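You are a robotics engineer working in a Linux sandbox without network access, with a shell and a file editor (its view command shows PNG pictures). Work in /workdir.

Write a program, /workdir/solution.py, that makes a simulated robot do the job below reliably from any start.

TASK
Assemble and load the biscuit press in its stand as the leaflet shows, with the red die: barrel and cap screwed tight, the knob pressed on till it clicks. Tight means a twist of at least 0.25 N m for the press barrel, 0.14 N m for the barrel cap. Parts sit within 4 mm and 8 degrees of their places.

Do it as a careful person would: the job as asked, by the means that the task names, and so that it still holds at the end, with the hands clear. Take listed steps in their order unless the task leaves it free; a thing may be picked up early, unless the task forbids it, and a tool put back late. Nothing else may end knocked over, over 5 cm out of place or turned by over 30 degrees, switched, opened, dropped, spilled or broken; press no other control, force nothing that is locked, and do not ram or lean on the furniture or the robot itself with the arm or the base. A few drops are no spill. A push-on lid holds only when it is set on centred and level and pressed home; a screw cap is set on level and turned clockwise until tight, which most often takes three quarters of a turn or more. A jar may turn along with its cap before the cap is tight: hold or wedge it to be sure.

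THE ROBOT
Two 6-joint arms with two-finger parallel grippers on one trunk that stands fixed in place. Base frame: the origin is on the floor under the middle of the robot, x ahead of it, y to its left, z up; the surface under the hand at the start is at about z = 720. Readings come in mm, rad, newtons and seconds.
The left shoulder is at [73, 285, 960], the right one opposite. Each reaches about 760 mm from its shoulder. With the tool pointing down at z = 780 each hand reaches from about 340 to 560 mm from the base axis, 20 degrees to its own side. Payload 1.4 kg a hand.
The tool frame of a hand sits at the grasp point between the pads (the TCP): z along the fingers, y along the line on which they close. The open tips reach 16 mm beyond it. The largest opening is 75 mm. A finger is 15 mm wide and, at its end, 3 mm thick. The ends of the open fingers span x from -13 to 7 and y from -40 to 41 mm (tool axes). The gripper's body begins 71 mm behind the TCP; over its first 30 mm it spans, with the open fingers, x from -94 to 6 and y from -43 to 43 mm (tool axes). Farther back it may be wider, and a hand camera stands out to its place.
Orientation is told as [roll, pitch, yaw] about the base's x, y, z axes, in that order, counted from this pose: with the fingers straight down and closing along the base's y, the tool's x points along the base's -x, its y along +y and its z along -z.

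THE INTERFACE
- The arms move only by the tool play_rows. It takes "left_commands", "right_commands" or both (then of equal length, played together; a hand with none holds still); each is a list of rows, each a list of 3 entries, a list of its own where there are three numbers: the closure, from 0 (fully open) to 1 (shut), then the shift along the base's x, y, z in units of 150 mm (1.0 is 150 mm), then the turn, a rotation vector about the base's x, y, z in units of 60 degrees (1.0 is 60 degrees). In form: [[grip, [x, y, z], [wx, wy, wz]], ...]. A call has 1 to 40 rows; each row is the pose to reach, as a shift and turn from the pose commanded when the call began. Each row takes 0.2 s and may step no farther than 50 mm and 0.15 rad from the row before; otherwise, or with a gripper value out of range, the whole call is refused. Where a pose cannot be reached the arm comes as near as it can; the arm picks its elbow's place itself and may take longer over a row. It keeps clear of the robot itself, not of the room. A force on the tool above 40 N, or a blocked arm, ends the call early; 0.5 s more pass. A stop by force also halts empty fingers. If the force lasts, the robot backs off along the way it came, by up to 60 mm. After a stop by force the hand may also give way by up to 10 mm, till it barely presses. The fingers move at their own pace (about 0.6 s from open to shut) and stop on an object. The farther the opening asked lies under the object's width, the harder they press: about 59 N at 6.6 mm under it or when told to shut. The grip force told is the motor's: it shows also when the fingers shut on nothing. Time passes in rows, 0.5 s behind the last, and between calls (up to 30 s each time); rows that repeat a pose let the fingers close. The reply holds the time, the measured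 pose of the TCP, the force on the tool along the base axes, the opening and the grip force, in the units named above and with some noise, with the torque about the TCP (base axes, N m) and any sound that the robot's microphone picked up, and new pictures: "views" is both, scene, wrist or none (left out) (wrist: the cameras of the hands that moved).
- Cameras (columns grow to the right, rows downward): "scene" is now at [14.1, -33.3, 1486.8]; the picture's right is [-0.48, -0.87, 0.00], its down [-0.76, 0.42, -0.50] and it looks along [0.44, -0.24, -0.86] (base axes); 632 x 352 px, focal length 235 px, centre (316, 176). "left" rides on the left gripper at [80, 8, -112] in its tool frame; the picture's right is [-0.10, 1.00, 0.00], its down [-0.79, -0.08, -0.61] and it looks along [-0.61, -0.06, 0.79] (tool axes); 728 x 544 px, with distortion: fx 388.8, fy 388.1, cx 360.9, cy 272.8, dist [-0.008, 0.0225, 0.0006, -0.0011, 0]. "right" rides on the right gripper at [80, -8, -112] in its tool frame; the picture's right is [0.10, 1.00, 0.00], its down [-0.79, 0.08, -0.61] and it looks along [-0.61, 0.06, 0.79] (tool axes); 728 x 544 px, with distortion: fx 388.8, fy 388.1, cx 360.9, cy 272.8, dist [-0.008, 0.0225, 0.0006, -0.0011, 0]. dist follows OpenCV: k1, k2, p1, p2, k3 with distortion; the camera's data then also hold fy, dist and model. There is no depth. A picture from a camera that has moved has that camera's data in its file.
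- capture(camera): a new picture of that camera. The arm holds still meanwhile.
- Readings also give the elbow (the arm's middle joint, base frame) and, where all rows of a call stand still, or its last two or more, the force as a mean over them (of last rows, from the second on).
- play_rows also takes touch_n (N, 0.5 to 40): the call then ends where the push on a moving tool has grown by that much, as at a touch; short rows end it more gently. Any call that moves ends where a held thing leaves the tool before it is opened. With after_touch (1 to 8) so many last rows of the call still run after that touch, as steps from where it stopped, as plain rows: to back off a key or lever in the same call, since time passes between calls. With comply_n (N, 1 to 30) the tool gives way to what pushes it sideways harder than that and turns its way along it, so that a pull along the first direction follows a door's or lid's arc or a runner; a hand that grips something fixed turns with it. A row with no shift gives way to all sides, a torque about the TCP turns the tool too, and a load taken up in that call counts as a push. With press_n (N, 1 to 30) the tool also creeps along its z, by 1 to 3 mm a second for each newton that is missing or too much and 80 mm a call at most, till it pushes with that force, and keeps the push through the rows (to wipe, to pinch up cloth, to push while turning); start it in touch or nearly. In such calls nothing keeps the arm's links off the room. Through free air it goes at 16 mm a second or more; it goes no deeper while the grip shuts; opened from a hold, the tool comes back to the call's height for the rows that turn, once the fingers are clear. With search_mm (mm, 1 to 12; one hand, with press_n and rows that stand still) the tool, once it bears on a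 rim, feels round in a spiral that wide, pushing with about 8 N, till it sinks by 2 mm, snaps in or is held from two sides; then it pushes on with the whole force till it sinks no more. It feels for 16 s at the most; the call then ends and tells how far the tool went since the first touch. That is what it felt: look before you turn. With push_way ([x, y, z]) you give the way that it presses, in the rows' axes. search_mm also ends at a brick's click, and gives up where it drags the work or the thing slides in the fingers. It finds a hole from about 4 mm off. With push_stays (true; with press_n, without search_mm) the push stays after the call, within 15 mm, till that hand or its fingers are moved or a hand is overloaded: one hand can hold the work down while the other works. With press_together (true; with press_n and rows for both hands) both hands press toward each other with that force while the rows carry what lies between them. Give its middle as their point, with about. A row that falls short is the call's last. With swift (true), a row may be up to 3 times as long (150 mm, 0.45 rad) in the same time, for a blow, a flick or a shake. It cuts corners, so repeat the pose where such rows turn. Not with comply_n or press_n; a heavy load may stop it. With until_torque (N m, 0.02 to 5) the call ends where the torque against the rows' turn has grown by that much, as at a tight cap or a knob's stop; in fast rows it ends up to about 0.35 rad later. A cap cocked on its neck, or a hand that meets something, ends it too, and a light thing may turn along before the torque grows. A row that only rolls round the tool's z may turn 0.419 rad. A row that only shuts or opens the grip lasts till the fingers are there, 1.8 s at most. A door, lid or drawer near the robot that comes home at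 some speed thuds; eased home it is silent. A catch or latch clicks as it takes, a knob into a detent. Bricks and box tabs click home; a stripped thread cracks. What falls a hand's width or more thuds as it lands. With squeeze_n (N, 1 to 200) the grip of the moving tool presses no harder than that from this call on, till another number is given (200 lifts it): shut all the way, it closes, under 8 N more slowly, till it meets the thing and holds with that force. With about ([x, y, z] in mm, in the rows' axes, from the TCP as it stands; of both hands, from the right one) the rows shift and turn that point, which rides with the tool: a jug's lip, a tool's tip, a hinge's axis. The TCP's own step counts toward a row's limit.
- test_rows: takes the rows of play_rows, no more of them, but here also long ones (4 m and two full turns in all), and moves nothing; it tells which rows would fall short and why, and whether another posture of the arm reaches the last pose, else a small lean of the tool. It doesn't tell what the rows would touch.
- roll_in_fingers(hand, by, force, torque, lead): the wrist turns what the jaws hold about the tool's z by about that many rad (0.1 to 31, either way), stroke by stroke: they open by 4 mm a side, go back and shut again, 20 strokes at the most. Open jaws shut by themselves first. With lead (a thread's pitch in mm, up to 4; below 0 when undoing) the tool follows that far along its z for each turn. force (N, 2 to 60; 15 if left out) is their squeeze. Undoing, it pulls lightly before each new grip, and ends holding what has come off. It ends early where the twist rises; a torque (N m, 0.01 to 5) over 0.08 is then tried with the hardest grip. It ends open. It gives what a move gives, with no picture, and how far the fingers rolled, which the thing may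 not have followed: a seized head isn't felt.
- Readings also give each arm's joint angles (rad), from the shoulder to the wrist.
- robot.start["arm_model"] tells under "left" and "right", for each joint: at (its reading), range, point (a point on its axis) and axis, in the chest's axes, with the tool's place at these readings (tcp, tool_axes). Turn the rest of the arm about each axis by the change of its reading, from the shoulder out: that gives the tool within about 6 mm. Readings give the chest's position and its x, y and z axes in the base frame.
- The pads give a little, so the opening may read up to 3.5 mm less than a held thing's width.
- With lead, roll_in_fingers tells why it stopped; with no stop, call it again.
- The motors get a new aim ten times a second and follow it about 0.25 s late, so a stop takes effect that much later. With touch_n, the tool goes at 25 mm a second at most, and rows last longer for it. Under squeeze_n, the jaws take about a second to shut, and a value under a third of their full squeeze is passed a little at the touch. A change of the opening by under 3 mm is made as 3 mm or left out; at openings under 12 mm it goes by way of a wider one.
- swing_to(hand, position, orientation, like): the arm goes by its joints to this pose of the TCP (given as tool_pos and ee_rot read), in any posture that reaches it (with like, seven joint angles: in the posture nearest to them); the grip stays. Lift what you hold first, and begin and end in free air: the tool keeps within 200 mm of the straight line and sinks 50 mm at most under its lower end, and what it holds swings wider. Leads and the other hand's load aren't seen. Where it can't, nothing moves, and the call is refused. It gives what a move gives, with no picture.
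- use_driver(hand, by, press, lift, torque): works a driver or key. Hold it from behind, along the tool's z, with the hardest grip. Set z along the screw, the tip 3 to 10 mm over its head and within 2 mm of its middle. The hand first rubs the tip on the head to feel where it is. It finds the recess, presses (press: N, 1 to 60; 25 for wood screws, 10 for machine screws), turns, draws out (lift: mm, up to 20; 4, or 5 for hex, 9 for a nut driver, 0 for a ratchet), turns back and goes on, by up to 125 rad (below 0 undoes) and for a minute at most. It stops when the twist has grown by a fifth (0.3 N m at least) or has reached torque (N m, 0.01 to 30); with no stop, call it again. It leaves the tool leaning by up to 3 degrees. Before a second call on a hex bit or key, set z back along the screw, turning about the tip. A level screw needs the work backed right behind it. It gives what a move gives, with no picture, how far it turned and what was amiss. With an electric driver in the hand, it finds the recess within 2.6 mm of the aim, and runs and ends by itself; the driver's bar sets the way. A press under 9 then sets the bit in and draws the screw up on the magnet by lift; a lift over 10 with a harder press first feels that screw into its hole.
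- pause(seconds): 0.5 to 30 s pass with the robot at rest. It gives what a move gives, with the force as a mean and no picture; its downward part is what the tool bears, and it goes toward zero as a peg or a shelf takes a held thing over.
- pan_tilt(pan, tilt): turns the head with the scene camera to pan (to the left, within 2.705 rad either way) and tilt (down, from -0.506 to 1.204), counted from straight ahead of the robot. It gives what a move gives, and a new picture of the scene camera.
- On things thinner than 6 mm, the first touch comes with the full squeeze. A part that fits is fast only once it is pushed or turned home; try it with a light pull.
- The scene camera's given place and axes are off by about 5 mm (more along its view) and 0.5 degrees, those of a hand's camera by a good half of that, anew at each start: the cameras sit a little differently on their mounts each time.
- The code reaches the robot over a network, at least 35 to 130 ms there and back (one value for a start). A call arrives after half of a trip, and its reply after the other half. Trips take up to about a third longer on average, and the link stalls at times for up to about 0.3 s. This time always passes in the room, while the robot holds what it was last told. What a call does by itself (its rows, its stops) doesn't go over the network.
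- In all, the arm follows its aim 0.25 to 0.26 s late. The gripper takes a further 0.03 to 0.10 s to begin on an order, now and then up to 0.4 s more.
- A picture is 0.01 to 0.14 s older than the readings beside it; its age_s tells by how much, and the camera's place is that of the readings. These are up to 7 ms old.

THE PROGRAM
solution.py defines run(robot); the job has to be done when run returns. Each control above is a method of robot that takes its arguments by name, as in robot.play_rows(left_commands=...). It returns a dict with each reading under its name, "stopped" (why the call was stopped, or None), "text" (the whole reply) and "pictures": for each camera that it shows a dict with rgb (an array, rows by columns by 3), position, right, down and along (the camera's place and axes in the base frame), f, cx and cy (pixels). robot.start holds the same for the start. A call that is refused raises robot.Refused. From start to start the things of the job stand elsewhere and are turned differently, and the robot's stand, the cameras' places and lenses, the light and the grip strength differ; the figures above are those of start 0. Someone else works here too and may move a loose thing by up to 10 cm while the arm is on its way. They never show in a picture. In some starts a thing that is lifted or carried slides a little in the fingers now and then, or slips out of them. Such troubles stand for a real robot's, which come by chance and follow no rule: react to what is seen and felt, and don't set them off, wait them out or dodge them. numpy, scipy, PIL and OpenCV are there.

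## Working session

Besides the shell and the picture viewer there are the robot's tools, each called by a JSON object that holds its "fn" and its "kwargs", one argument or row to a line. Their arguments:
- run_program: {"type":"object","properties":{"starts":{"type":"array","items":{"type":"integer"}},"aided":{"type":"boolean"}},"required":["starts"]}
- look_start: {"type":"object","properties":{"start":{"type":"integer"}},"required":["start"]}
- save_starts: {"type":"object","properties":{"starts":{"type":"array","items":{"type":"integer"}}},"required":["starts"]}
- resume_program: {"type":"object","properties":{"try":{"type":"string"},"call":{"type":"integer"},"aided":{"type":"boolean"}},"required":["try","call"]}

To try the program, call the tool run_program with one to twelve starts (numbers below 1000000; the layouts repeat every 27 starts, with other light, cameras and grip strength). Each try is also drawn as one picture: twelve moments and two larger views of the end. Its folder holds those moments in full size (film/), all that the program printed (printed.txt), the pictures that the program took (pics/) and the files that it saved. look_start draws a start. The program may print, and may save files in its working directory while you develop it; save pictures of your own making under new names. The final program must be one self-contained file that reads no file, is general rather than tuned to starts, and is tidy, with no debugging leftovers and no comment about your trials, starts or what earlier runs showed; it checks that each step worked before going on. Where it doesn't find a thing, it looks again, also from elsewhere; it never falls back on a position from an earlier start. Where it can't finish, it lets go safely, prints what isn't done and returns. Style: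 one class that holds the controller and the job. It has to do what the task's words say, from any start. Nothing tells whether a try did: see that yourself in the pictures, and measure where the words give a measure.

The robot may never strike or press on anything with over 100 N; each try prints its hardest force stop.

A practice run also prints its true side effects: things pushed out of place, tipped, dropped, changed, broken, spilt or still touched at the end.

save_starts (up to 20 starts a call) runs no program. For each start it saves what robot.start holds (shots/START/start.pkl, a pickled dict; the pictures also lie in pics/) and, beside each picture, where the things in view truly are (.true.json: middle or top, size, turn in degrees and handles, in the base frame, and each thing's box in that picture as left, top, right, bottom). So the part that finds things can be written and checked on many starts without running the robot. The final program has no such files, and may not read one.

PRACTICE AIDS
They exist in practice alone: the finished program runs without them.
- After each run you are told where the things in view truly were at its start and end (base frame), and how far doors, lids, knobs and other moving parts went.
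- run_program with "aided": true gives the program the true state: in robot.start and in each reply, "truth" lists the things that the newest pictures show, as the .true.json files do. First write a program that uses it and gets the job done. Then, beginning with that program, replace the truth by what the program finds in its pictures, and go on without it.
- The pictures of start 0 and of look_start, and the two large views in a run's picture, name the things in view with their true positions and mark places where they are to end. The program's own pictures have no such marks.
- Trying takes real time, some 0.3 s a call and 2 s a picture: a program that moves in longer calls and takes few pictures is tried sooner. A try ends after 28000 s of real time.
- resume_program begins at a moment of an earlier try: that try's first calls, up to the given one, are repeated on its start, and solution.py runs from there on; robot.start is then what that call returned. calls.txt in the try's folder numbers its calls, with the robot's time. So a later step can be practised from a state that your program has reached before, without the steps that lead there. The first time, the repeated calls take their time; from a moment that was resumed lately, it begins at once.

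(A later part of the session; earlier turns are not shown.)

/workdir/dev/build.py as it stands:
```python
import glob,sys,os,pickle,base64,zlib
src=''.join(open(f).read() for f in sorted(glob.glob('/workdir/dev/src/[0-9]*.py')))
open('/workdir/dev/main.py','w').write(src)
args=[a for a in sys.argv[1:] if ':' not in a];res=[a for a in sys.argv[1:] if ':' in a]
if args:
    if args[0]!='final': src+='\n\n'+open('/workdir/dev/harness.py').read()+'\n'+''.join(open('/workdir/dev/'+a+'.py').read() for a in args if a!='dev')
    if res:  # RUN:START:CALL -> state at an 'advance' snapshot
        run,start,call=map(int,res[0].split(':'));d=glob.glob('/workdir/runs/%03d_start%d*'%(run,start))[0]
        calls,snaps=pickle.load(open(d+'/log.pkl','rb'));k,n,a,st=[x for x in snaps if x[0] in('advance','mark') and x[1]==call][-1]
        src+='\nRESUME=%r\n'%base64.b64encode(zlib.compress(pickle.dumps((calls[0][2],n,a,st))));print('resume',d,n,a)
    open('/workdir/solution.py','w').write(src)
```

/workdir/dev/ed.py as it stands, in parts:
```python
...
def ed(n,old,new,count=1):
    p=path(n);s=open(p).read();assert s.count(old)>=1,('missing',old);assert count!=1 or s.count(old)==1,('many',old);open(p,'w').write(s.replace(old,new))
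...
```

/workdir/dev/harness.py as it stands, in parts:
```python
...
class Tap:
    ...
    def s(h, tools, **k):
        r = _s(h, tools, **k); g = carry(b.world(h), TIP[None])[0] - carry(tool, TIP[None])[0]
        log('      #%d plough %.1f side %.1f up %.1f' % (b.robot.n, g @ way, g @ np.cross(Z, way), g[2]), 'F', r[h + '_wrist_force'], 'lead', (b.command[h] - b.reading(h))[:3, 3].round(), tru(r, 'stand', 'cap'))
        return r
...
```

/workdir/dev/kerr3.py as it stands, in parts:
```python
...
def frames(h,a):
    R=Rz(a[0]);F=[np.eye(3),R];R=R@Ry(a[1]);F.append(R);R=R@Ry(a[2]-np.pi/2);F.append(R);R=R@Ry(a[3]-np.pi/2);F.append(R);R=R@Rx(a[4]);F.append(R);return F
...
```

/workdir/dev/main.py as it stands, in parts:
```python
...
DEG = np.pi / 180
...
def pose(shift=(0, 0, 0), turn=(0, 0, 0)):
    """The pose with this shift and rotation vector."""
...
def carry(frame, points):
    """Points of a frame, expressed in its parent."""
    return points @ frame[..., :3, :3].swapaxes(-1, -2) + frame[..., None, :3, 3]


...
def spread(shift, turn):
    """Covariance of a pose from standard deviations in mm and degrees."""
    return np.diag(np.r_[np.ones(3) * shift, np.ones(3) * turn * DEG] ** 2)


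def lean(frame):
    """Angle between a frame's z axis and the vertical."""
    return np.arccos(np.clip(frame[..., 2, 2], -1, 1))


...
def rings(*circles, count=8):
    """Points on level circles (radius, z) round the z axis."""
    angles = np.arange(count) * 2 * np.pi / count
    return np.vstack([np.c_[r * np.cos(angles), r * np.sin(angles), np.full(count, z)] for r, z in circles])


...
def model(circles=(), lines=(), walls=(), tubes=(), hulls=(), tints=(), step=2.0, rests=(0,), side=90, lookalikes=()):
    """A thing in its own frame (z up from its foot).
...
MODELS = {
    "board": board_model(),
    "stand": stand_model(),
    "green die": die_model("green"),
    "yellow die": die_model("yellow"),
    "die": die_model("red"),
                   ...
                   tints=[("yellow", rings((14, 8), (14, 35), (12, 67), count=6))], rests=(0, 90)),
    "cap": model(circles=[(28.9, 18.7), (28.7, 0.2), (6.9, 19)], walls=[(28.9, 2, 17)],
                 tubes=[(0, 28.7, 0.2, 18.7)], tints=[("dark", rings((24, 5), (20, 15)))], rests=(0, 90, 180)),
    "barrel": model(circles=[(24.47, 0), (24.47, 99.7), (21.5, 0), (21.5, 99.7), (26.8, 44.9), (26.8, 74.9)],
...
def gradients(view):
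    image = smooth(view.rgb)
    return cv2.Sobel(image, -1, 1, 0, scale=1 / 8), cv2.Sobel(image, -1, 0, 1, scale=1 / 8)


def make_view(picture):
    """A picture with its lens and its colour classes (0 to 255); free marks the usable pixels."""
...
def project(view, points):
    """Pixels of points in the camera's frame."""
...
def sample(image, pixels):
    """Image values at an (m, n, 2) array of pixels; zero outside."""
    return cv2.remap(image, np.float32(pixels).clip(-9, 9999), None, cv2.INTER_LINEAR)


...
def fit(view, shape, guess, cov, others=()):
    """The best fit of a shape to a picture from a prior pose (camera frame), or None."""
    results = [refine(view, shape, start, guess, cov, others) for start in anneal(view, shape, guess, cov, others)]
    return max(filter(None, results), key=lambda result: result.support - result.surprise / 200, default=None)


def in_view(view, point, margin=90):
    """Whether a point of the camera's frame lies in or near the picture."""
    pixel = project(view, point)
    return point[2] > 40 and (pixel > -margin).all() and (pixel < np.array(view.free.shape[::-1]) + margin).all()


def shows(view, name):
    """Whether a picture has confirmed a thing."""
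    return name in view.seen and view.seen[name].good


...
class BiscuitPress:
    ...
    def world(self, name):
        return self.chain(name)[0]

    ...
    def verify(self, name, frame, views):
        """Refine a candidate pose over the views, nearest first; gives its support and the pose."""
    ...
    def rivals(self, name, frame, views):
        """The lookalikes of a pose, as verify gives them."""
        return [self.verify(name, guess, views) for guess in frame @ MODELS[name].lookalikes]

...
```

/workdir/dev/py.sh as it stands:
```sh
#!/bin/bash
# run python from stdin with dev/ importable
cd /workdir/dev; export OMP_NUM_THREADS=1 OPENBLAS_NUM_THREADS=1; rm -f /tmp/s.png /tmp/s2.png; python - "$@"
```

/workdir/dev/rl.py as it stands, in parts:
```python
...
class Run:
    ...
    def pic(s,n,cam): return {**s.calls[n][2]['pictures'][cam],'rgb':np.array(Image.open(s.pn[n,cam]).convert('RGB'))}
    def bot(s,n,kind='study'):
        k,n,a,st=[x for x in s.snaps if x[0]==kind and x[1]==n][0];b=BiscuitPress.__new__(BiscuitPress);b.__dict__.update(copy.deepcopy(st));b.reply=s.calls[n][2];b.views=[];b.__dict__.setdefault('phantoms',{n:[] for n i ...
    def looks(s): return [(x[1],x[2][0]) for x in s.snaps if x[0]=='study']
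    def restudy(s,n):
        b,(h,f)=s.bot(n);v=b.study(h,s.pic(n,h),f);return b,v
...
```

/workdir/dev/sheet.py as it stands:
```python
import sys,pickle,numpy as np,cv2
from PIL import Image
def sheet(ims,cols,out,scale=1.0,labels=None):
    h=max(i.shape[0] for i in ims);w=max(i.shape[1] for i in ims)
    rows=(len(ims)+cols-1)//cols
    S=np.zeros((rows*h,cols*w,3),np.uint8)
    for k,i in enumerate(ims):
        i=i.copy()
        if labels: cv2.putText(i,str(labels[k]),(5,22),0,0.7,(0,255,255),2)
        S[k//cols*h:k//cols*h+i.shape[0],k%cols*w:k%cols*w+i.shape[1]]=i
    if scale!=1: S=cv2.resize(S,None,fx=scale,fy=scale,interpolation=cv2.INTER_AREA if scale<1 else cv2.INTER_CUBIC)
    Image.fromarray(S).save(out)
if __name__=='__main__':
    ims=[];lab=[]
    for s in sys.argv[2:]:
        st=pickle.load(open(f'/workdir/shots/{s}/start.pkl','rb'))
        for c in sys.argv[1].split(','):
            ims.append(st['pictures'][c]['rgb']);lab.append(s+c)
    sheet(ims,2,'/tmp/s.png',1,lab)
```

```bash
cd /workdir/dev; sed -n 1,265p src/3_vision.py; sed -n 100,269p src/4_filter.py
```

```text
# ---------------------------------------------------------------- pictures

def ramp(values, low, high):
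    return np.clip((values - low) / (high - low), 0, 1)


def smooth(rgb):
    return cv2.GaussianBlur(np.float32(rgb), (0, 0), 0.7)


def gradients(view):
    image = smooth(view.rgb)
    return cv2.Sobel(image, -1, 1, 0, scale=1 / 8), cv2.Sobel(image, -1, 0, 1, scale=1 / 8)


def make_view(picture):
    """A picture with its lens and its colour classes (0 to 255); free marks the usable pixels."""
    red, green, blue = cv2.split(smooth(picture["rgb"]))
    bright = np.maximum(np.maximum(red, green), blue) + 10
    shade = bright / np.percentile(np.minimum(green, red), 92)
    tints = {"red": ramp((red - np.maximum(green, blue)) / bright, 0.25, 0.4),
             "green": ramp((green - np.maximum(red, blue)) / bright, 0.04, 0.14)}
    tints["yellow"] = ramp((np.minimum(red, green) - blue) / bright, 0.16, 0.26) * (1 - tints["red"])
    plain = 1 - np.maximum.reduce(list(tints.values()))
    tints.update(dark=ramp(shade, 0.62, 0.45) * plain, dim=ramp(shade, 0.9, 0.7),
                 steel=ramp(shade, 0.08, 0.2) * plain, pale=ramp(shade, 0.6, 0.8))
    return Record(rgb=picture["rgb"], tints={name: np.uint8(255 * tint) for name, tint in tints.items()},
                  focal=np.float32([picture["f"], picture.get("fy", picture["f"])]),
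                  centre=np.float32([picture["cx"], picture["cy"]]),
                  lens=np.float32(picture.get("dist", np.zeros(5))),
                  free=np.ones(red.shape, np.uint8), flow=None, ahead=None, seen={})


def camera_pose(picture):
    axes = np.array([picture["right"], picture["down"], picture["along"]], float).T
    return pose(picture["position"], Rotation.from_matrix(axes).as_rotvec())


def project(view, points):
    """Pixels of points in the camera's frame."""
    depth = np.maximum(points[..., 2], 1)
    x, y = points[..., 0] / depth, points[..., 1] / depth
    k1, k2, p1, p2, _ = view.lens
    r = np.minimum(x * x + y * y, 3)
    gain = 1 + r * (k1 + r * k2) + 2 * (p1 * y + p2 * x).clip(-0.01, 0.01)
    return np.stack([x * gain + p2 * r, y * gain + p1 * r], -1) * view.focal + view.centre


def sample(image, pixels):
    """Image values at an (m, n, 2) array of pixels; zero outside."""
    return cv2.remap(image, np.float32(pixels).clip(-9, 9999), None, cv2.INTER_LINEAR)


def cover(view, free, points):
    """Clear the mask where a convex piece lies, given by its corners in the camera's frame."""
    if points[:, 2].min() > 5:
        corners = cv2.convexHull(project(view, points).round().astype(np.int32))
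        cv2.fillConvexPoly(free, corners, 0)
        cv2.polylines(free, [corners], True, 0, 5)


def flow(view, blur):
    """Edge directions as doubled-angle vectors of about unit length, blurred."""
    if view.flow is None:
        dx, dy = gradients(view)
        xx, yy, xy = (cv2.transform(pair, np.full((1, 3), 1 / 3)) for pair in (dx * dx, dy * dy, dx * dy))
        weight = view.free / (xx + yy + 6 + cv2.GaussianBlur(xx + yy, (0, 0), 3))
        view.flow = np.float16(np.dstack([(xx - yy) * weight, 2 * xy * weight]))
    return cv2.GaussianBlur(np.float32(view.flow), (0, 0), blur)


def edges(shape, eye):
    """Edge points and tangents of a shape that it does not itself hide from the eye."""
    sides = []
    for r, z0, z1 in shape.walls:
        opening = np.arccos(r / max(r, np.hypot(eye[0], eye[1])))
        for angle in np.arctan2(eye[1], eye[0]) + np.array([opening, -opening]):
            sides.append([(r * np.cos(angle), r * np.sin(angle), z) for z in (z0, z1)])
    points, tangents = (np.vstack(pair) for pair in zip((shape.points, shape.tangents), along(sides, 2)))
    shown = ~hidden(shape, points, eye)
    return points[shown], tangents[shown]


def concealed(points, others):
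    """Which points of the camera's frame lie behind other things, given as (shape, pose)."""
    out = np.zeros(len(points), bool)
    for shape, frame in others:
        back = inv(frame)
        out |= hidden(shape, carry(back, points), back[:3, 3], -0.3)
    return out


def sight(view, shape, frame, others):
    """The edges of a shape at a pose (camera frame) that the picture can show."""
    points, tangents = edges(shape, inv(frame)[:3, 3])
    seen = carry(frame, points)
    pixels = project(view, seen)
    shown = (seen[:, 2] > 30) & (pixels > 3).all(1) & (pixels < np.array(view.free.shape[::-1]) - 4).all(1)
    free = sample(view.free, pixels[None])[0] > 0
    shown &= free if view.ahead is None else free | (seen @ view.ahead[:3] + view.ahead[3] > 0)
    shown[shown] = ~concealed(seen[shown], others)
    return points[shown], tangents[shown]


def image_normals(view, frame, points, tangents):
    pixels = project(view, carry(frame, points))
    way = project(view, carry(frame, points + 0.1 * tangents)) - pixels
    return pixels, way[:, ::-1] * (-1, 1) / (norm(way, axis=1, keepdims=True) + 1e-9)


def thin(points, tangents, most):
    keep = np.linspace(0, len(points) - 1, min(most, len(points))).astype(int)
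    return points[keep], tangents[keep]


def colour_votes(view, shape, frames, middle, free, others=()):
    """For poses near a middle one: the summed colour agreement of the tint points, and how many show."""
    agree, shown = np.zeros((2, len(frames)))
    eye = inv(middle)[:3, 3]
    for tint, points in shape.tints:
        if len(shape.walls):
            points = carry(spin(Z, np.arctan2(eye[1], eye[0])), points)
            points = points[(distance(shape, points) < 0) | ~hidden(shape, points, eye)]
        points = points[~concealed(carry(middle, points), others)]
        if len(points):
            pixels = project(view, carry(np.float32(frames), np.float32(points)))
            usable = sample(free, pixels)
            agree += (sample(view.tints[tint], pixels) * usable).sum(1) / 255
            shown += usable.sum(1)
    return agree, shown


def edge_votes(view, frames, middle, points, tangents, field, free):
    """For poses near a middle one: the summed edge agreement of the points, and how many show."""
    x, y = image_normals(view, middle, points, tangents)[1].T
    pixels = project(view, carry(np.float32(frames), np.float32(points)))
    found, usable = sample(field, pixels), sample(free, pixels)
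    return (found[..., 0] * usable) @ (x * x - y * y) + (found[..., 1] * usable) @ (2 * x * y), usable.sum(1)


def pixel_slopes(view, frame, points, normals):
    """How a small motion of the frame moves each point's pixel along its normal."""
    seen = carry(frame, points)
    pull = normals * view.focal / seen[:, 2:]
    pull = np.c_[pull, -(pull * seen[:, :2]).sum(1) / seen[:, 2]] @ frame[:3, :3]
    return np.c_[pull, np.cross(points, pull)]


def anneal(view, shape, guess, cov, others):
    """Coarse pose search: ever narrower random draws from the prior, kept by edges and colour.

    The wider the prior is in the picture, the more searches are made; each gives one pose.
    """
    points, tangents = thin(*sight(view, shape, guess, others), 110)
    if len(points) < 12:
        return
    root = np.linalg.cholesky(cov)
    slopes = pixel_slopes(view, guess, points, image_normals(view, guess, points, tangents)[1])
    doubt = np.sqrt(((slopes @ root) ** 2).sum(1).mean())
    for _ in range(int(np.clip(doubt / 4, 1, 8))):
        best, width = np.zeros((1, 6)), 1.3
        while doubt * width > 1.2:
            count = int(np.clip(150 * doubt * width, 600, 6000))
            draws = np.vstack([best, CHANCE.choice(best, count) + width * CHANCE.standard_normal((count, 6))])
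            frames = guess @ nudge(draws @ root.T)
            field = flow(view, 4 if doubt * width > 14 else 2.5 if doubt * width > 5 else 1.2)
            score = edge_votes(view, frames, frames[0], points, tangents, field, view.free)[0] / len(points)
            agree, shown = colour_votes(view, shape, frames, frames[0], view.free, others)
            score *= (agree + 2) / (shown + 2) * np.exp(-0.004 * (draws**2).sum(1))
            best, width = draws[np.argsort(-score)[:25]], width * 0.4
        yield guess @ nudge(root @ best[0])


def edge_offsets(contrast, pixels, normals, reach):
    """The three strongest edges across each pixel's normal: their offsets and weights."""
    steps = np.arange(-reach - 1, reach + 1.01, 0.5)
    line = pixels[:, None] + steps[:, None] * normals[:, None]
    dx, dy = (sample(image, line) for image in contrast)
    x, y = normals[:, 0, None, None], normals[:, 1, None, None]
    across, aside = (np.sqrt((g**2).mean(2)) for g in (dx * x + dy * y, dy * x - dx * y))
    before, here, after = across[:, :-2], across[:, 1:-1], across[:, 2:]
    peak = (here > before) & (here >= after) & (here > 1.2) & (aside[:, 1:-1] < 0.5 * here + 0.3)
    offsets = steps[1:-1] + 0.25 * (before - after) / np.minimum(before - 2 * here + after, -1e-6)
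    order = np.argsort(-here * peak, 1)[:, :3]
    return np.take_along_axis(offsets * peak, order, 1), np.take_along_axis(ramp(here, 0, 8) * peak, order, 1)


def refine(view, shape, frame, guess, cov, others):
    """Pull a pose onto the picture's edges, against a prior; None if too little of the shape shows."""
    prior, contrast = inv(cov), gradients(view)
    for reach, scale in ((4, 2), (3, 1.2), (2, 0.7)):
        points, tangents = sight(view, shape, frame, others)
        if len(points) < 16:
            return None
        pixels, normals = image_normals(view, frame, points, tangents)
        offsets, strengths = edge_offsets(contrast, pixels, normals, reach)
        slopes, rows = pixel_slopes(view, frame, points, normals), np.arange(len(points))
        for _ in range(4):
            misses = offsets - ((project(view, carry(frame, points)) - pixels) * normals).sum(1)[:, None]
            weights = strengths / (1 + (misses / scale) ** 2) ** 2
            miss, weight = misses[rows, weights.argmax(1)], weights.max(1)
            information = prior + slopes.T @ (slopes * weight[:, None])
            pull = slopes.T @ (weight * miss) - prior @ twist(inv(guess) @ frame)
            frame = frame @ nudge(solve(information, pull))
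    step = twist(inv(guess) @ frame)
    agree, shown = colour_votes(view, shape, frame[None], frame, view.free, others)
    allowed = np.maximum(1, 0.45 * view.focal[0] / carry(frame, points)[:, 2])
    matched = ((abs(misses) < allowed[:, None]) * ramp(strengths, 0, 0.3)).max(1)
    support = matched.mean() * (agree[0] + 3) / (shown[0] + 3)
    return Record(frame=frame, cov=inv(information), support=support, surprise=step @ prior @ step,
                  count=len(points), share=len(points) / len(edges(shape, inv(frame)[:3, 3])[0]))


def fit(view, shape, guess, cov, others=()):
    """The best fit of a shape to a picture from a prior pose (camera frame), or None."""
    results = [refine(view, shape, start, guess, cov, others) for start in anneal(view, shape, guess, cov, others)]
    return max(filter(None, results), key=lambda result: result.support - result.surprise / 200, default=None)


def in_view(view, point, margin=90):
    """Whether a point of the camera's frame lies in or near the picture."""
    pixel = project(view, point)
    return point[2] > 40 and (pixel > -margin).all() and (pixel < np.array(view.free.shape[::-1]) + margin).all()


def shows(view, name):
    """Whether a picture has confirmed a thing."""
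    return name in view.seen and view.seen[name].good


def shortlist(shape, views, masks, groups, tile=120.0, count=8):
    """The most promising distinct poses among groups of candidates (turn, positions), over all views."""
    sources = [(view, inv(view.eye), flow(view, 2.0), free) for view, free in zip(views, masks)]
    scores, poses = [np.zeros(0)], [np.zeros((0, 4, 4))]
    for turn, spots in groups:
        tiles = np.floor(spots[:, :2] / tile) @ (1, 1000)
        for key in np.unique(tiles):
            frames = pose(spots[tiles == key]) @ turn
            middle = pose(spots[tiles == key].mean(0)) @ turn
            usable = [source for source in sources if in_view(source[0], (source[1] @ middle)[:3, 3])]
            usable = sorted(usable, key=lambda source: norm((source[1] @ middle)[:3, 3]))[:4]
            agree, shown = sum((np.array(colour_votes(view, shape, back @ frames, back @ middle, free))
                                for view, back, _, free in usable), np.zeros((2, len(frames))))
            colour = agree / (shown + 1)
            frames, colour = frames[colour > 0.45], colour[colour > 0.45]
            if len(frames):
                agree, shown = sum(np.array(edge_votes(
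                    view, back @ frames, back @ middle, *thin(*edges(shape, inv(back @ middle)[:3, 3]), 60),
                    field, free)) for view, back, field, free in usable)
                score = agree / (shown + 40) * colour
                kept = np.argsort(score)[-40:]
                scores.append(score[kept])
                poses.append(frames[kept])
    poses, best = np.vstack(poses)[np.argsort(-np.concatenate(scores))], []
    while len(poses) and len(best) < count:
        best.append(poses[0])
        poses = poses[(norm(poses[:, :3, 3] - best[-1][:3, 3], axis=1) > 14)
                      | (poses[:, :3, 2] @ best[-1][:3, 2] < 0.7)]
    return best


def grid(*axes):
    return np.stack(np.meshgrid(*axes, indexing="ij"), -1).reshape(-1, len(axes))



class BiscuitPress:
    """Sees, plans and moves, and with that does the job."""

    def __init__(self, robot):
        self.robot = robot
        self.reply = robot.start
        self.joints = {hand: backward(hand, self.reading(hand)) for hand in SIDE}
        self.play = dict.fromkeys(SIDE, 0.0)
        self.droop = {hand: np.zeros(6) for hand in SIDE}
        self.command = {hand: self.reading(hand) for hand in SIDE}
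        self.opening = {hand: robot.start[hand + "_gripper_width"] for hand in SIDE}
        self.adrift = set()         # hands whose commanded pose is known only roughly
        self.lost = set()           # things that are not where they were last seen
        self.slack = 0.0            # how much closer than usual the hands may come to other things
        self.clicked = False        # whether the knob has been heard to click
        self.twists = {}            # the twists that the screwed parts have stood
        self.bracing = None         # the hand that lies on the cap
        self.sounds = []
        self.tried = []             # tool poses at which parts have been gone for or a hand was stopped
        self.setbacks = 0           # stops since a part was last taken
        self.origin = None          # where that part lay
        self.blocked = []           # places at which a part could not be put down
        self.home = None            # where the stand and the board were before they were pushed
        self.phantoms = {name: [] for name in MODELS}       # poses at which things did not prove to be
        self.misses = dict.fromkeys(MODELS, 0)      # pictures in a row that lacked a loose thing
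        links = [*range(6), "tool", "jitter", "camera"]
        names = [*product(SIDE, links), "scene", *MODELS]
        self.slots = {name: slice(6 * i, 6 * i + 6) for i, name in enumerate(names)}
        self.cov = np.zeros((6 * len(names), 6 * len(names)))
        self.frames, self.parents = {}, {}
        for hand in SIDE:
            for j in range(6):
                self.believe((hand, j), pose(), LINK_DOUBT[j])
            self.believe((hand, "tool"), pose(), spread(0.7, 0.2))
            self.believe((hand, "jitter"), pose(), spread(0.2, 0.04))
            mount = inv(self.reading(hand)) @ camera_pose(robot.start["pictures"][hand])
            self.believe((hand, "camera"), mount, spread((2, 2, 4), 0.2), hand)

    # ------------------------------------------------------------ the filter

    def believe(self, name, frame, cov, parent=None):
        """Start a frame afresh at this pose in its parent."""
        slot = self.slots[name]
        self.frames[name], self.parents[name] = frame, parent
        self.lost.discard(name)
        self.misses[name] = 0
        self.cov[slot, :] = self.cov[:, slot] = 0
        self.cov[slot, slot] = cov

    def loosen(self, name, cov):
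        self.cov[self.slots[name], self.slots[name]] += cov

    def attach(self, name, parent, cov):
        """Let a thing ride with another parent from where it is now."""
        self.believe(name, inv(self.world(parent)) @ self.world(name), cov, parent)

    def things(self):
        """The things whose places are known."""
        known = self.frames.keys() - self.lost
        return [name for name in MODELS if name in known and self.parents[name] in (None, *SIDE, *known)]

    def held(self, hand):
        return next((name for name in self.things() if self.parents[name] == hand), None)

    def true_arm(self, hand, joints):
        """Bent joint angles, joint frames and tool pose of the real arm at these readings."""
        bent = joints + sag(hand, joints)
        bent[..., 0] += self.play[hand]
        frames = joint_frames(hand, bent, [self.frames[hand, j] for j in range(6)])
        return bent, frames, frames[-1] @ TOOL @ self.frames[hand, "tool"] @ self.frames[hand, "jitter"]

    def aim(self, hand, tool):
        """The joint readings at which the real tool has this pose."""
        joints = backward(hand, tool)
        for _ in range(3):
            joints = backward(hand, tool @ inv(self.true_arm(hand, joints)[2]) @ forward(hand, joints))
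        return joints

    def chain(self, name):
        """The world pose of a frame or hand, and the filter's frames it hangs on with theirs."""
        if name in SIDE:
            bent, frames, tool = self.true_arm(name, self.joints[name])
            links = [((name, j), frames[j] @ spin(JOINT_AXES[j], -bent[j] - JOINT_ZEROS[j])) for j in range(6)]
            return tool, links + [((name, "tool"), tool), ((name, "jitter"), tool)]
        base, links = self.chain(self.parents[name]) if self.parents[name] else (pose(), [])
        frame = base @ self.frames[name]
        return frame, links + [(name, frame)]

    def world(self, name):
        return self.chain(name)[0]

    def relative(self, camera, name):
        """A thing's pose in a camera's frame, and how it changes with the filter's state."""
        (eye, eye_links), (frame, links) = self.chain(camera), self.chain(name)
        slope = np.zeros((6, len(self.cov)))
        for sign, group in ((1, links), (-1, eye_links)):
            for link, link_frame in group:
                slope[:, self.slots[link]] += sign * adjoint(inv(frame) @ link_frame)
        return inv(eye) @ frame, slope

    def measure(self, view, name, shape=None):
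        """Fit a thing in the newest picture; a convincing fit corrects all that it depends on."""
        shape = shape or MODELS[name]
        if name == "dough" and self.parents[name] in SIDE:
            shape = squeezed(shape, self.frames[name][1, :3], self.reply[self.parents[name] + "_gripper_width"] + 0.5)
        guess, slope = self.relative(view.camera, name)
        cov = slope @ self.cov @ slope.T + spread(0.12, 0.12 / shape.size / DEG)
        result = fit(view, shape, guess, cov, self.occluders(view.camera, name))
        if result is None:
            return None
        result.good = result.support > GOOD_SUPPORT and result.surprise < 40
        if result.good:
            gain = self.cov @ solve(cov, slope).T
            for _ in range(2):
                step = gain @ twist(inv(self.relative(view.camera, name)[0]) @ result.frame)
                for link, frame in self.frames.items():
                    self.frames[link] = frame @ nudge(step[self.slots[link]])
            self.cov -= gain @ (cov - result.cov) @ gain.T
            self.cov = (self.cov + self.cov.T) / 2
        view.seen[name] = result
        return result

    def occluders(self, camera, name):
        """The other things and the other hand, with their poses in the frame of a hand's camera."""
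        solids = [(MODELS[other], self.world(other)) for other in self.things() if other not in (name, "board")]
        other, back = other_hand(camera[0]), inv(self.world(camera))
        solids.append((hand_model(round(self.reply[other + "_gripper_width"])), self.world(other)))
        return [(shape, back @ frame) for shape, frame in solids if name not in SIDE]

    def study(self, hand, picture, fingers=False):
        """Take a hand camera's picture into the filter."""
        view = make_view(picture)
        view.camera = (hand, "camera")
        width = self.reply[hand + "_gripper_width"]
        swing = adjoint(inv(self.world(hand)) @ pose(shoulder(hand)))[:, 5] * 0.6 * SHOULDER_PLAY
        jitter = spread(0.4, 0.15) if self.held(hand) else spread(0.2, 0.04)
        jitter += spread(10, 1.2) * stretch(self.joints[hand]) ** 4
        self.believe((hand, "jitter"), pose(), jitter + np.outer(swing, swing))
        if fingers:
            self.measure(view, hand, finger_model(width))
        mount = self.frames[hand, "camera"]
        for piece in finger_hulls(width):
            cover(view, view.free, carry(inv(mount), piece))
        view.ahead, view.flow = mount[0] - (0, 0, 0, 10), None
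        for name in sorted(self.things(), key=lambda name: (name != "stand", name != "board")):
            if self.parents[name] not in SIDE or self.parents[name] == hand:
                result = self.measure(view, name)
                if result and self.parents[name] == "board" and (result.good or result.support < 0.2):
                    self.misses[name] = 0 if result.good else self.misses[name] + 1
        board, slope = self.relative(view.camera, "board")
        view.eye, view.doubt = inv(board), slope @ self.cov @ slope.T
        return view

    def reading(self, hand):
        turn = Rotation.from_euler("xyz", self.reply[hand + "_ee_rot"]).as_rotvec()
        return pose(self.reply[hand + "_tool_pos"], turn) @ FINGERS_DOWN

    def note(self, reply):
        """Take in the robot's reply."""
        self.reply = reply
        if reply.get("heard"):
            self.sounds.append(reply["heard"])
        for hand in SIDE:
            joints = backward(hand, self.reading(hand))
            slack = self.play[hand] - 0.42 * (joints[0] - self.joints[hand][0])
            self.play[hand] = np.clip(slack, -SHOULDER_PLAY, SHOULDER_PLAY)
            self.joints[hand] = joints
        return reply
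```

```bash
cd /workdir/dev; cat > t_crop.py <<'E'
from rl import *
def crop(r,n,name='cap',size=48,gamma=0.55):
    b,(h,eye)=r.bot(n,'studied');pic=r.pic(n,h);v=make_view(pic)
    c=carry(inv(b.world('board')@eye)@b.world(name),MODELS[name].centre[None]);u=project(v,c)[0];half=int(388*size/c[0,2])
    if not in_view(v,c[0],0): return None
    im=cv2.copyMakeBorder(pic['rgb'],300,300,300,300,0)[int(u[1])+300-half:int(u[1])+300+half,int(u[0])+300-half:int(u[0])+300+half]
    im=(255*(im/255.)**gamma).astype(np.uint8)
    return cv2.resize(np.ascontiguousarray(im[::-1,::-1]),(300,300),interpolation=cv2.INTER_CUBIC),c[0,2]
E
./py.sh <<'E'
from t_crop import *
ims=[];lab=[]
for s,rngs in((117,((270,286),(405,424))),(30,((292,304),(429,448)))):
  r=Run(50,s)
  for rng in rngs:
    k=0
    for n in [n for n,h in r.looks() if rng[0]<n<=rng[1]]:
        c=crop(r,n)
        if c and k<6: ims.append(c[0]);lab.append('%d:%d %.0f'%(s,n,c[1]));k+=1
    for _ in range(6-k): ims.append(np.zeros((300,300,3),np.uint8));lab.append('')
  del r
sheet(ims,6,'/tmp/s.png',1,lab)
E
```

```text
(no output)
```

View /tmp/s.png

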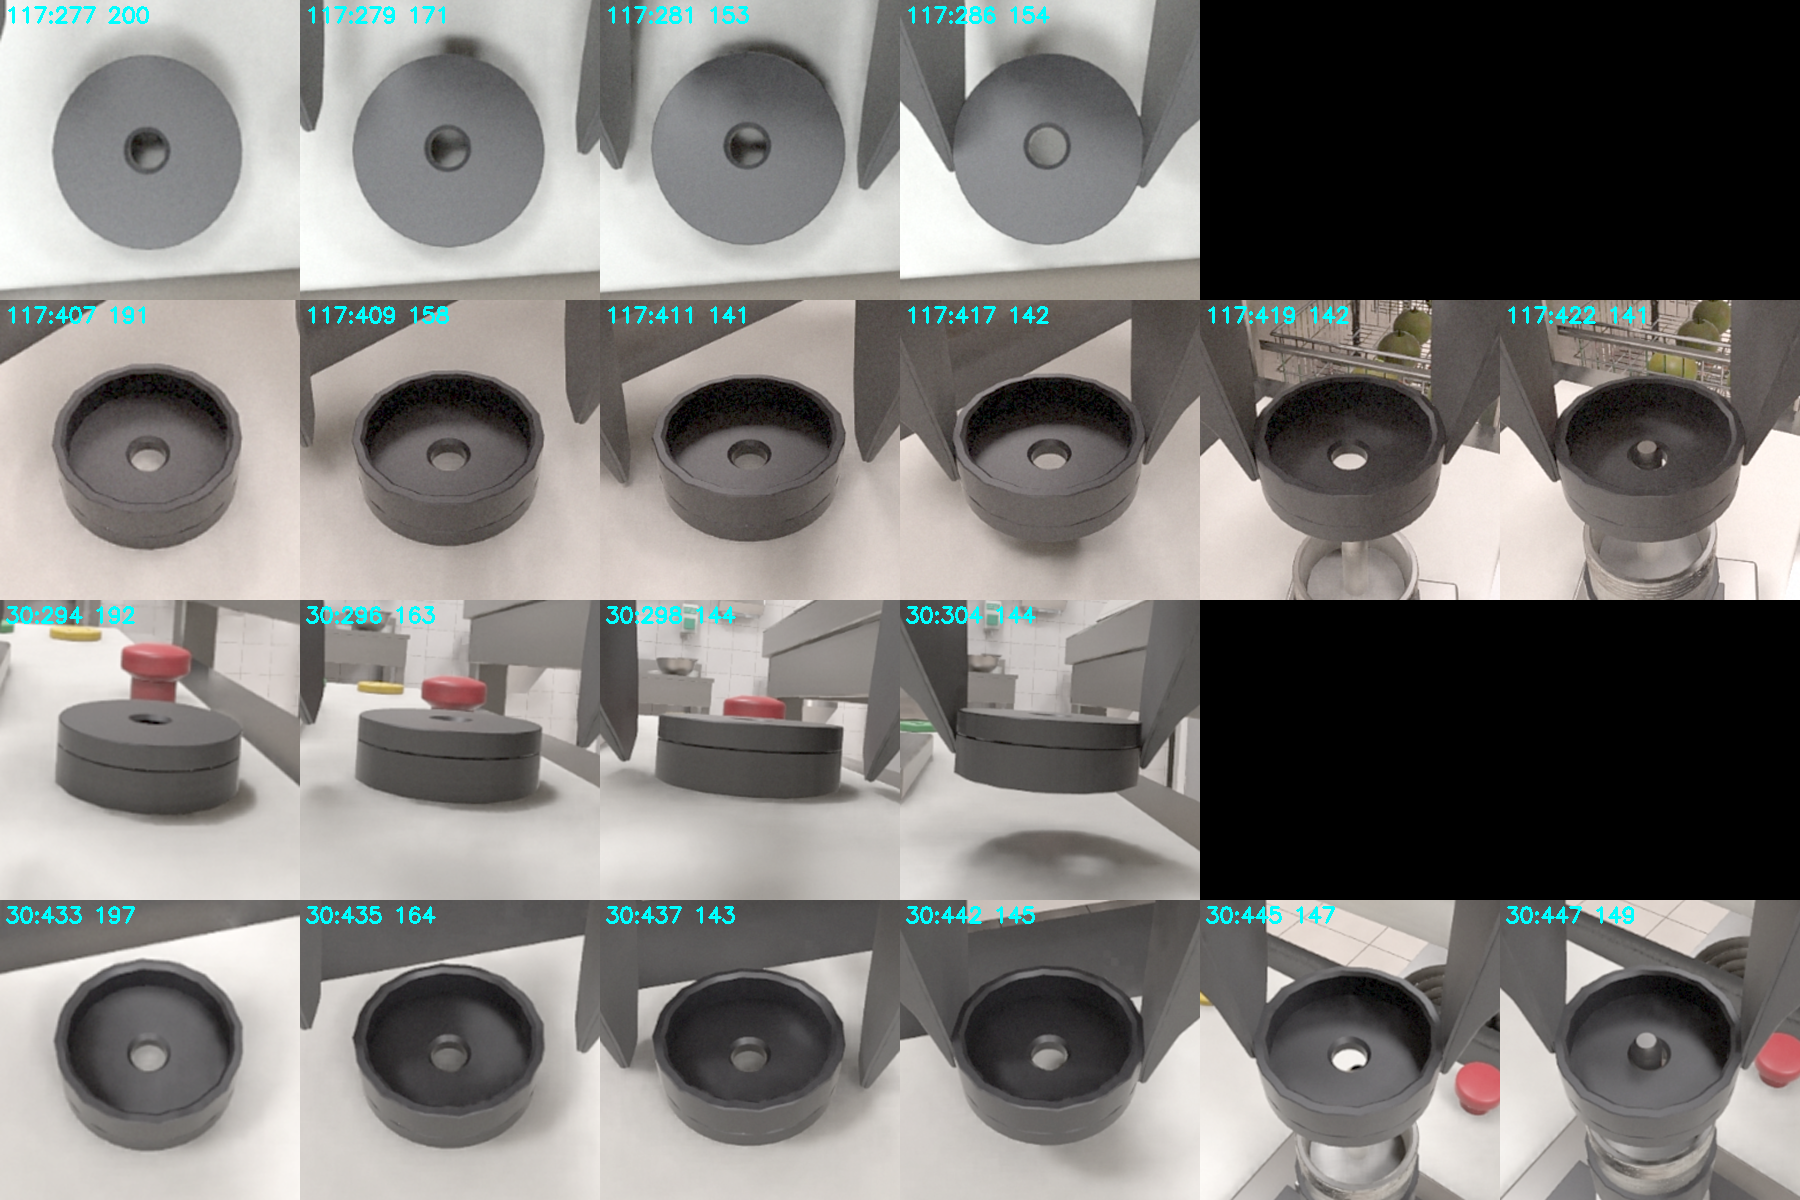

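```bash
cd /workdir/dev; cat > t_cap.py <<'E'
from rl import *
import main
def collect(run,s):
    "views of the cap lying on the board: (tag, true tilt, bot state, hand, picture)"
    r=Run(run,s);out=[]
    for n,h in r.looks():
        try: b,(h,eye)=r.bot(n,'studied')
        except Exception: continue
        if b.parents.get('cap')!='board' or 'cap' in b.lost: continue
        T={x['name']:x for x in r.calls[n][2].get('truth',[])}
        if 'barrel cap' not in T: continue
        c=carry(inv(b.world('board')@eye)@b.world('cap'),MODELS['cap'].centre[None])[0]
        if c[2]<0 or c[2]>420 or abs(c[0])>0.85*c[2] or abs(c[1])>0.6*c[2]: continue
        if norm(carry(b.world('cap'),MODELS['cap'].centre[None])[0]-T['barrel cap']['centre'])>25: continue
        out.append((run,s,n,T['barrel cap']['tilt'],c[2]))
    return r,out
E
./py.sh <<'E'
from t_cap import *
FLIP=pose((0,0,18.9),np.pi*X)
for s,ns in((117,(409,411)),(30,(435,437))):
    r=Run(50,s)
    for n in ns:
        b,v=r.restudy(n);fr=inv(v.eye)@b.frames['cap']@FLIP
        dx,dy=gradients(v);g=np.sqrt((dx**2+dy**2).mean(2))
        res=fit(v,model(circles=[(28.9,18.7),(28.7,0.2)],walls=[(28.9,2,17)],tubes=[(0,28.7,0.2,18.7)],tints=MODELS['cap'].tints),fr,spread(1,1));fr=res.frame
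        sc=lambda rr,z:sample(g,project(v,carry(fr,rings((rr,z),count=90)))[None]).mean()
        print(s,n,'%.2f'%res.support,'rim',{round(rr,1):round(float(sc(rr,0.2)),1) for rr in np.arange(24,29.6,0.4)})
        print('   hole',sorted([(round(float(sc(rr,z)),1),round(rr,1),z) for rr in np.arange(5.5,8,0.2) for z in np.arange(9,20,0.5)])[::-1][:5])
    del r
E
```

```text
117 409 0.92 rim {np.float64(24.0): 2.1, np.float64(24.4): 2.5, np.float64(24.8): 3.0, np.float64(25.2): 3.8, np.float64(25.6): 5.8, np.float64(26.0): 8.9, np.float64(26.4): 11.4, np.float64(26.8): 10.6, np.float64(27.2): 7.2, np.float64(27.6): 5.7, np.float64(28.0): 8.1, np.float64(28.4): 13.2, np.float64(28.8): 15.6, np.float64(29.2): 13.3, np.float64(29.6): 7.7}
   hole [(12.1, np.float64(7.1), np.float64(12.0)), (11.6, np.float64(6.9), np.float64(12.0)), (11.3, np.float64(7.3), np.float64(12.0)), (11.0, np.float64(6.9), np.float64(11.5)), (10.8, np.float64(7.1), np.float64(11.5))]
117 411 0.91 rim {np.float64(24.0): 1.7, np.float64(24.4): 2.2, np.float64(24.8): 2.8, np.float64(25.2): 3.9, np.float64(25.6): 5.9, np.float64(26.0): 9.3, np.float64(26.4): 12.0, np.float64(26.8): 10.5, np.float64(27.2): 6.8, np.float64(27.6): 5.5, np.float64(28.0): 7.8, np.float64(28.4): 12.9, np.float64(28.8): 15.5, np.float64(29.2): 11.8, np.float64(29.6): 6.7}
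   hole [(13.7, np.float64(7.1), np.float64(12.0)), (12.7, np.float64(7.3), np.float64(12.0)), (12.5, np.float64(6.9), np.float64(12.0)), (12.3, np.float64(7.1), np.float64(12.5)), (12.1, np.float64(7.3), np.float64(12.5))]
30 435 0.90 rim {np.float64(24.0): 5.3, np.float64(24.4): 6.2, np.float64(24.8): 5.7, np.float64(25.2): 4.0, np.float64(25.6): 2.9, np.float64(26.0): 4.0, np.float64(26.4): 5.6, np.float64(26.8): 5.0, np.float64(27.2): 3.5, np.float64(27.6): 5.7, np.float64(28.0): 14.7, np.float64(28.4): 26.5, np.float64(28.8): 30.7, np.float64(29.2): 23.9, np.float64(29.6): 13.0}
   hole [(8.4, np.float64(5.7), np.float64(13.5)), (7.9, np.float64(5.9), np.float64(13.5)), (7.8, np.float64(5.7), np.float64(13.0)), (7.8, np.float64(5.5), np.float64(13.5)), (7.7, np.float64(5.7), np.float64(14.0))]
30 437 0.91 rim {np.float64(24.0): 6.2, np.float64(24.4): 6.1, np.float64(24.8): 4.5, np.float64(25.2): 2.6, np.float64(25.6): 2.3, np.float64(26.0): 3.9, np.float64(26.4): 5.7, np.float64(26.8): 5.5, np.float64(27.2): 3.8, np.float64(27.6): 4.4, np.float64(28.0): 10.2, np.float64(28.4): 19.0, np.float64(28.8): 21.2, np.float64(29.2): 14.4, np.float64(29.6): 7.5}
   hole [(8.2, np.float64(5.7), np.float64(13.5)), (8.1, np.float64(5.9), np.float64(13.5)), (8.0, np.float64(5.9), np.float64(14.0)), (7.9, np.float64(5.7), np.float64(14.0)), (7.1, np.float64(5.5), np.float64(13.5))]
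```

```bash
cd /workdir/dev; ./py.sh <<'E'
from ed import *
ed(2,'''    "cap": model(circles=[(28.9, 18.7), (28.7, 0.2), (6.9, 19)], walls=[(28.9, 2, 17)],
                 tubes=[(0, 28.7, 0.2, 18.7)], tints=[("dark", rings((24, 5), (20, 15)))], rests=(0, 90, 180)),''',
'''    "cap": model(circles=[(28.9, 18.7), (28.7, 0.2), (6.9, 19), (26.5, 0.2), (7, 12)], walls=[(28.9, 2, 17)],
                 tubes=[(26.5, 28.7, 0.2, 18.7), (0, 28.7, 12, 18.7)], tints=[("dark", rings((24, 5), (20, 15)))],
                 rests=(0, 90, 180), lookalikes=pose(18.9 * Z, np.pi * X)),''')
E
python build.py; cat > t_cap2.py <<'E'
from t_cap import *
rows=[]
for run,s in eval(sys.argv[1]):
    r,c=collect(run,s);c=c[:14] if run!=50 else c[:60:2]
    for _,_,n,tilt,d in c:
        b,v=r.restudy(n)
        if not shows(v,'cap'): print(run,s,n,'tilt',tilt,'d%.0f'%d,'not shown');continue
        f=b.frames['cap'];own=b.verify('cap',f,[v])[0];riv=b.rivals('cap',f,[v])[0][0]
        sight=(inv(f)@v.eye)[:3,3]-MODELS['cap'].centre
        right=abs(lean(f)/DEG-tilt)<45
        print(run,s,n,'tilt %.0f'%tilt,'bel %.0f'%(lean(f)/DEG),'d%.0f'%d,'el %.2f'%(sight[2]/norm(sight)),'own %.2f riv %.2f'%(own,riv),'diff %+.2f'%(riv-own),'' if right else 'WRONG',flush=True)
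    del r
E
export OMP_NUM_THREADS=1 OPENBLAS_NUM_THREADS=1; timeout 550 python t_cap2.py "[(50,117),(50,30)]" 2>&1 | tail -70
```

```text
50 117 38 tilt 0 bel 0 d329 el 0.50 own 0.36 riv 0.35 diff -0.01 
50 117 52 tilt 0 bel 0 d345 el 0.56 own 0.70 riv 0.51 diff -0.19 
50 117 68 tilt 0 bel 0 d319 el 0.46 own 0.00 riv 0.00 diff +0.00 
50 117 102 tilt 0 d415 not shown
50 117 119 tilt 0 bel 0 d357 el 0.34 own 0.28 riv 0.23 diff -0.05 
50 117 195 tilt 0 d319 not shown
50 117 277 tilt 0 bel 0 d200 el 1.00 own 0.84 riv 0.49 diff -0.35 
50 117 281 tilt 0 bel 0 d153 el 1.00 own 0.88 riv 0.53 diff -0.35 
50 117 309 tilt 0 bel 0 d192 el 0.40 own 0.77 riv 0.52 diff -0.24 
50 117 313 tilt 0 bel 0 d143 el 0.23 own 0.81 riv 0.73 diff -0.08 
50 117 337 tilt 180 bel 0 d170 el 0.99 own 0.71 riv 0.77 diff +0.07 WRONG
50 117 356 tilt 180 bel 0 d192 el 0.97 own 0.74 riv 0.90 diff +0.15 WRONG
50 117 360 tilt 180 bel 0 d143 el 1.00 own 0.80 riv 0.95 diff +0.16 WRONG
50 117 384 tilt 90 bel 90 d159 el -0.96 own 0.81 riv 0.68 diff -0.13 
50 117 400 tilt 180 bel 170 d199 el -0.99 own 0.84 riv 0.88 diff +0.04 
50 117 409 tilt 180 bel 0 d158 el 0.73 own 0.78 riv 0.91 diff +0.13 WRONG
50 117 530 tilt 180 bel 1 d174 el 0.78 own 0.75 riv 0.87 diff +0.13 WRONG
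50 117 535 tilt 180 bel 1 d169 el 0.79 own 0.81 riv 0.84 diff +0.03 WRONG
50 117 656 tilt 180 bel 1 d189 el 0.85 own 0.75 riv 0.76 diff +0.01 WRONG
50 117 660 tilt 180 bel 1 d170 el 0.79 own 0.78 riv 0.78 diff +0.00 WRONG
50 117 772 tilt 180 bel 0 d199 el 0.91 own 0.80 riv 0.81 diff +0.01 WRONG
50 117 776 tilt 180 bel 0 d154 el 0.82 own 0.75 riv 0.80 diff +0.05 WRONG
50 117 884 tilt 180 bel 0 d201 el 0.91 own 0.81 riv 0.81 diff -0.00 WRONG
50 117 888 tilt 180 bel 0 d152 el 0.82 own 0.77 riv 0.86 diff +0.09 WRONG
50 117 1004 tilt 180 bel 0 d199 el 0.90 own 0.77 riv 0.82 diff +0.05 WRONG
50 117 1008 tilt 180 bel 0 d152 el 0.82 own 0.78 riv 0.81 diff +0.03 WRONG
50 117 1118 tilt 180 bel 0 d202 el 0.90 own 0.81 riv 0.83 diff +0.03 WRONG
50 117 1122 tilt 180 bel 0 d152 el 0.82 own 0.78 riv 0.81 diff +0.02 WRONG
50 117 1232 tilt 180 bel 0 d171 el 0.79 own 0.75 riv 0.76 diff +0.01 WRONG
50 117 1344 tilt 180 bel 0 d190 el 0.84 own 0.77 riv 0.76 diff -0.01 WRONG
50 30 68 tilt 0 bel 0 d322 el 0.47 own 0.48 riv 0.36 diff -0.12 
50 30 81 tilt 0 bel 0 d332 el 0.51 own 0.69 riv 0.50 diff -0.20 
50 30 101 tilt 0 bel 0 d292 el 0.68 own 0.35 riv 0.24 diff -0.12 
50 30 115 tilt 0 bel 0 d338 el 0.74 own 0.75 riv 0.49 diff -0.26 
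50 30 218 tilt 0 bel 0 d218 el 0.66 own 0.72 riv 0.47 diff -0.25 
50 30 246 tilt 0 bel 0 d310 el 0.85 own 0.67 riv 0.46 diff -0.20 
50 30 257 tilt 0 bel 0 d291 el 0.83 own 0.68 riv 0.46 diff -0.23 
50 30 261 tilt 0 bel 0 d319 el 0.53 own 0.66 riv 0.51 diff -0.15 
50 30 268 tilt 0 d322 not shown
50 30 273 tilt 0 bel 0 d283 el 0.82 own 0.68 riv 0.43 diff -0.26 
50 30 287 tilt 0 d198 not shown
50 30 296 tilt 0 bel 0 d163 el 0.17 own 0.79 riv 0.75 diff -0.04 
50 30 321 tilt 180 bel 0 d191 el 0.99 own 0.72 riv 0.87 diff +0.15 WRONG
50 30 325 tilt 180 bel 0 d139 el 1.00 own 0.78 riv 0.89 diff +0.11 WRONG
50 30 352 tilt 180 bel 0 d158 el 1.00 own 0.83 riv 0.93 diff +0.10 WRONG
50 30 377 tilt 180 bel 0 d197 el 0.99 own 0.71 riv 0.80 diff +0.10 WRONG
50 30 381 tilt 180 bel 0 d147 el 1.00 own 0.82 riv 0.90 diff +0.08 WRONG
50 30 404 tilt 90 bel 90 d189 el -0.93 own 0.79 riv 0.75 diff -0.04 
50 30 408 tilt 90 bel 90 d140 el -0.98 own 0.83 riv 0.66 diff -0.17 
50 30 433 tilt 180 bel 0 d197 el 0.86 own 0.72 riv 0.79 diff +0.07 WRONG
50 30 437 tilt 180 bel 0 d143 el 0.76 own 0.82 riv 0.88 diff +0.06 WRONG
50 30 551 tilt 180 bel 1 d190 el 0.86 own 0.75 riv 0.77 diff +0.02 WRONG
50 30 555 tilt 180 bel 1 d146 el 0.76 own 0.78 riv 0.85 diff +0.07 WRONG
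50 30 662 tilt 180 bel 0 d194 el 0.85 own 0.80 riv 0.82 diff +0.03 WRONG
50 30 666 tilt 180 bel 0 d145 el 0.77 own 0.78 riv 0.91 diff +0.13 WRONG
50 30 779 tilt 180 bel 0 d194 el 0.85 own 0.74 riv 0.79 diff +0.05 WRONG
50 30 783 tilt 180 bel 1 d146 el 0.77 own 0.80 riv 0.84 diff +0.04 WRONG
50 30 901 tilt 180 bel 0 d162 el 0.88 own 0.78 riv 0.88 diff +0.09 WRONG
50 30 1022 tilt 180 bel 0 d185 el 0.91 own 0.76 riv 0.85 diff +0.09 WRONG
50 30 1026 tilt 180 bel 0 d165 el 0.81 own 0.77 riv 0.77 diff -0.00 WRONG
```

```bash
cd /workdir/dev; ./py.sh <<'E'
from ed import *
ed(2,'''    "cap": model(circles=[(28.9, 18.7), (28.7, 0.2), (6.9, 19), (26.5, 0.2), (7, 12)], walls=[(28.9, 2, 17)],''',
'''    "cap": model(circles=[(28.9, 18.7), (28.7, 0.2), (26.5, 0.2)] + 3 * [(6.9, 19), (7, 12)], walls=[(28.9, 2, 17)],''')
E
python build.py; export OMP_NUM_THREADS=1 OPENBLAS_NUM_THREADS=1; timeout 550 python t_cap2.py "[(50,117),(50,30),(50,48)]" 2>&1 | grep -v "not shown" | awk '{k=$5"/"$7; a[k]=a[k]" "$16"("$10")"} END{for(k in a)print k":"a[k]}'; ls ../runs | grep "^044\|^034"
```

```text
90/91: +0.34(-0.93) +0.44(-0.98) +0.16(-0.35)
180/0: +0.16(0.99) +0.31(0.97) +0.29(1.00) +0.26(0.73) +0.12(0.91) +0.17(0.82) +0.10(0.91) +0.22(0.82) +0.15(0.90) +0.14(0.82) +0.12(0.90) +0.14(0.82) +0.15(0.79) +0.13(0.85) +0.23(0.99) +0.22(1.00) +0.18(1.00) +0.20(0.99) +0.20(1.00) +0.18(0.86) +0.17(0.76) +0.17(0.85) +0.28(0.77) +0.17(0.85) +0.21(0.88) +0.21(0.91) +0.15(0.81)
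180/1: +0.27(0.78) +0.17(0.79) +0.13(0.85) +0.14(0.79) +0.12(0.86) +0.20(0.76) +0.17(0.77)
180/171: +0.02(-0.99)
0/0: +0.01(0.50) -0.25(0.56) +0.00(0.46) -0.03(0.34) -0.39(1.00) -0.36(1.00) -0.31(0.40) -0.18(0.47) -0.24(0.51) -0.20(0.68) -0.30(0.74) -0.33(0.66) -0.30(0.85) -0.32(0.83) -0.21(0.53) -0.33(0.82) -0.04(0.17) -0.22(0.55) -0.28(0.47) -0.28(0.53) +0.06(0.17) -0.40(0.98) -0.45(1.00) -0.36(1.00) -0.37(1.00) -0.34(1.00) -0.37(1.00) -0.33(0.60) -0.28(0.46)
0/1: -0.05(0.22)
90/90: -0.27(-0.96) -0.15(-0.93) -0.28(-0.98) +0.06(-0.20) +0.35(-0.93) +0.34(-0.98)
034_start60
034_start63
034_start69
034_start71
034_start72
034_start73
034_start74
034_start75
034_start76
044_start110
044_start56
044_start57
044_start65
044_start66
044_start70
044_start76
044_start78
```

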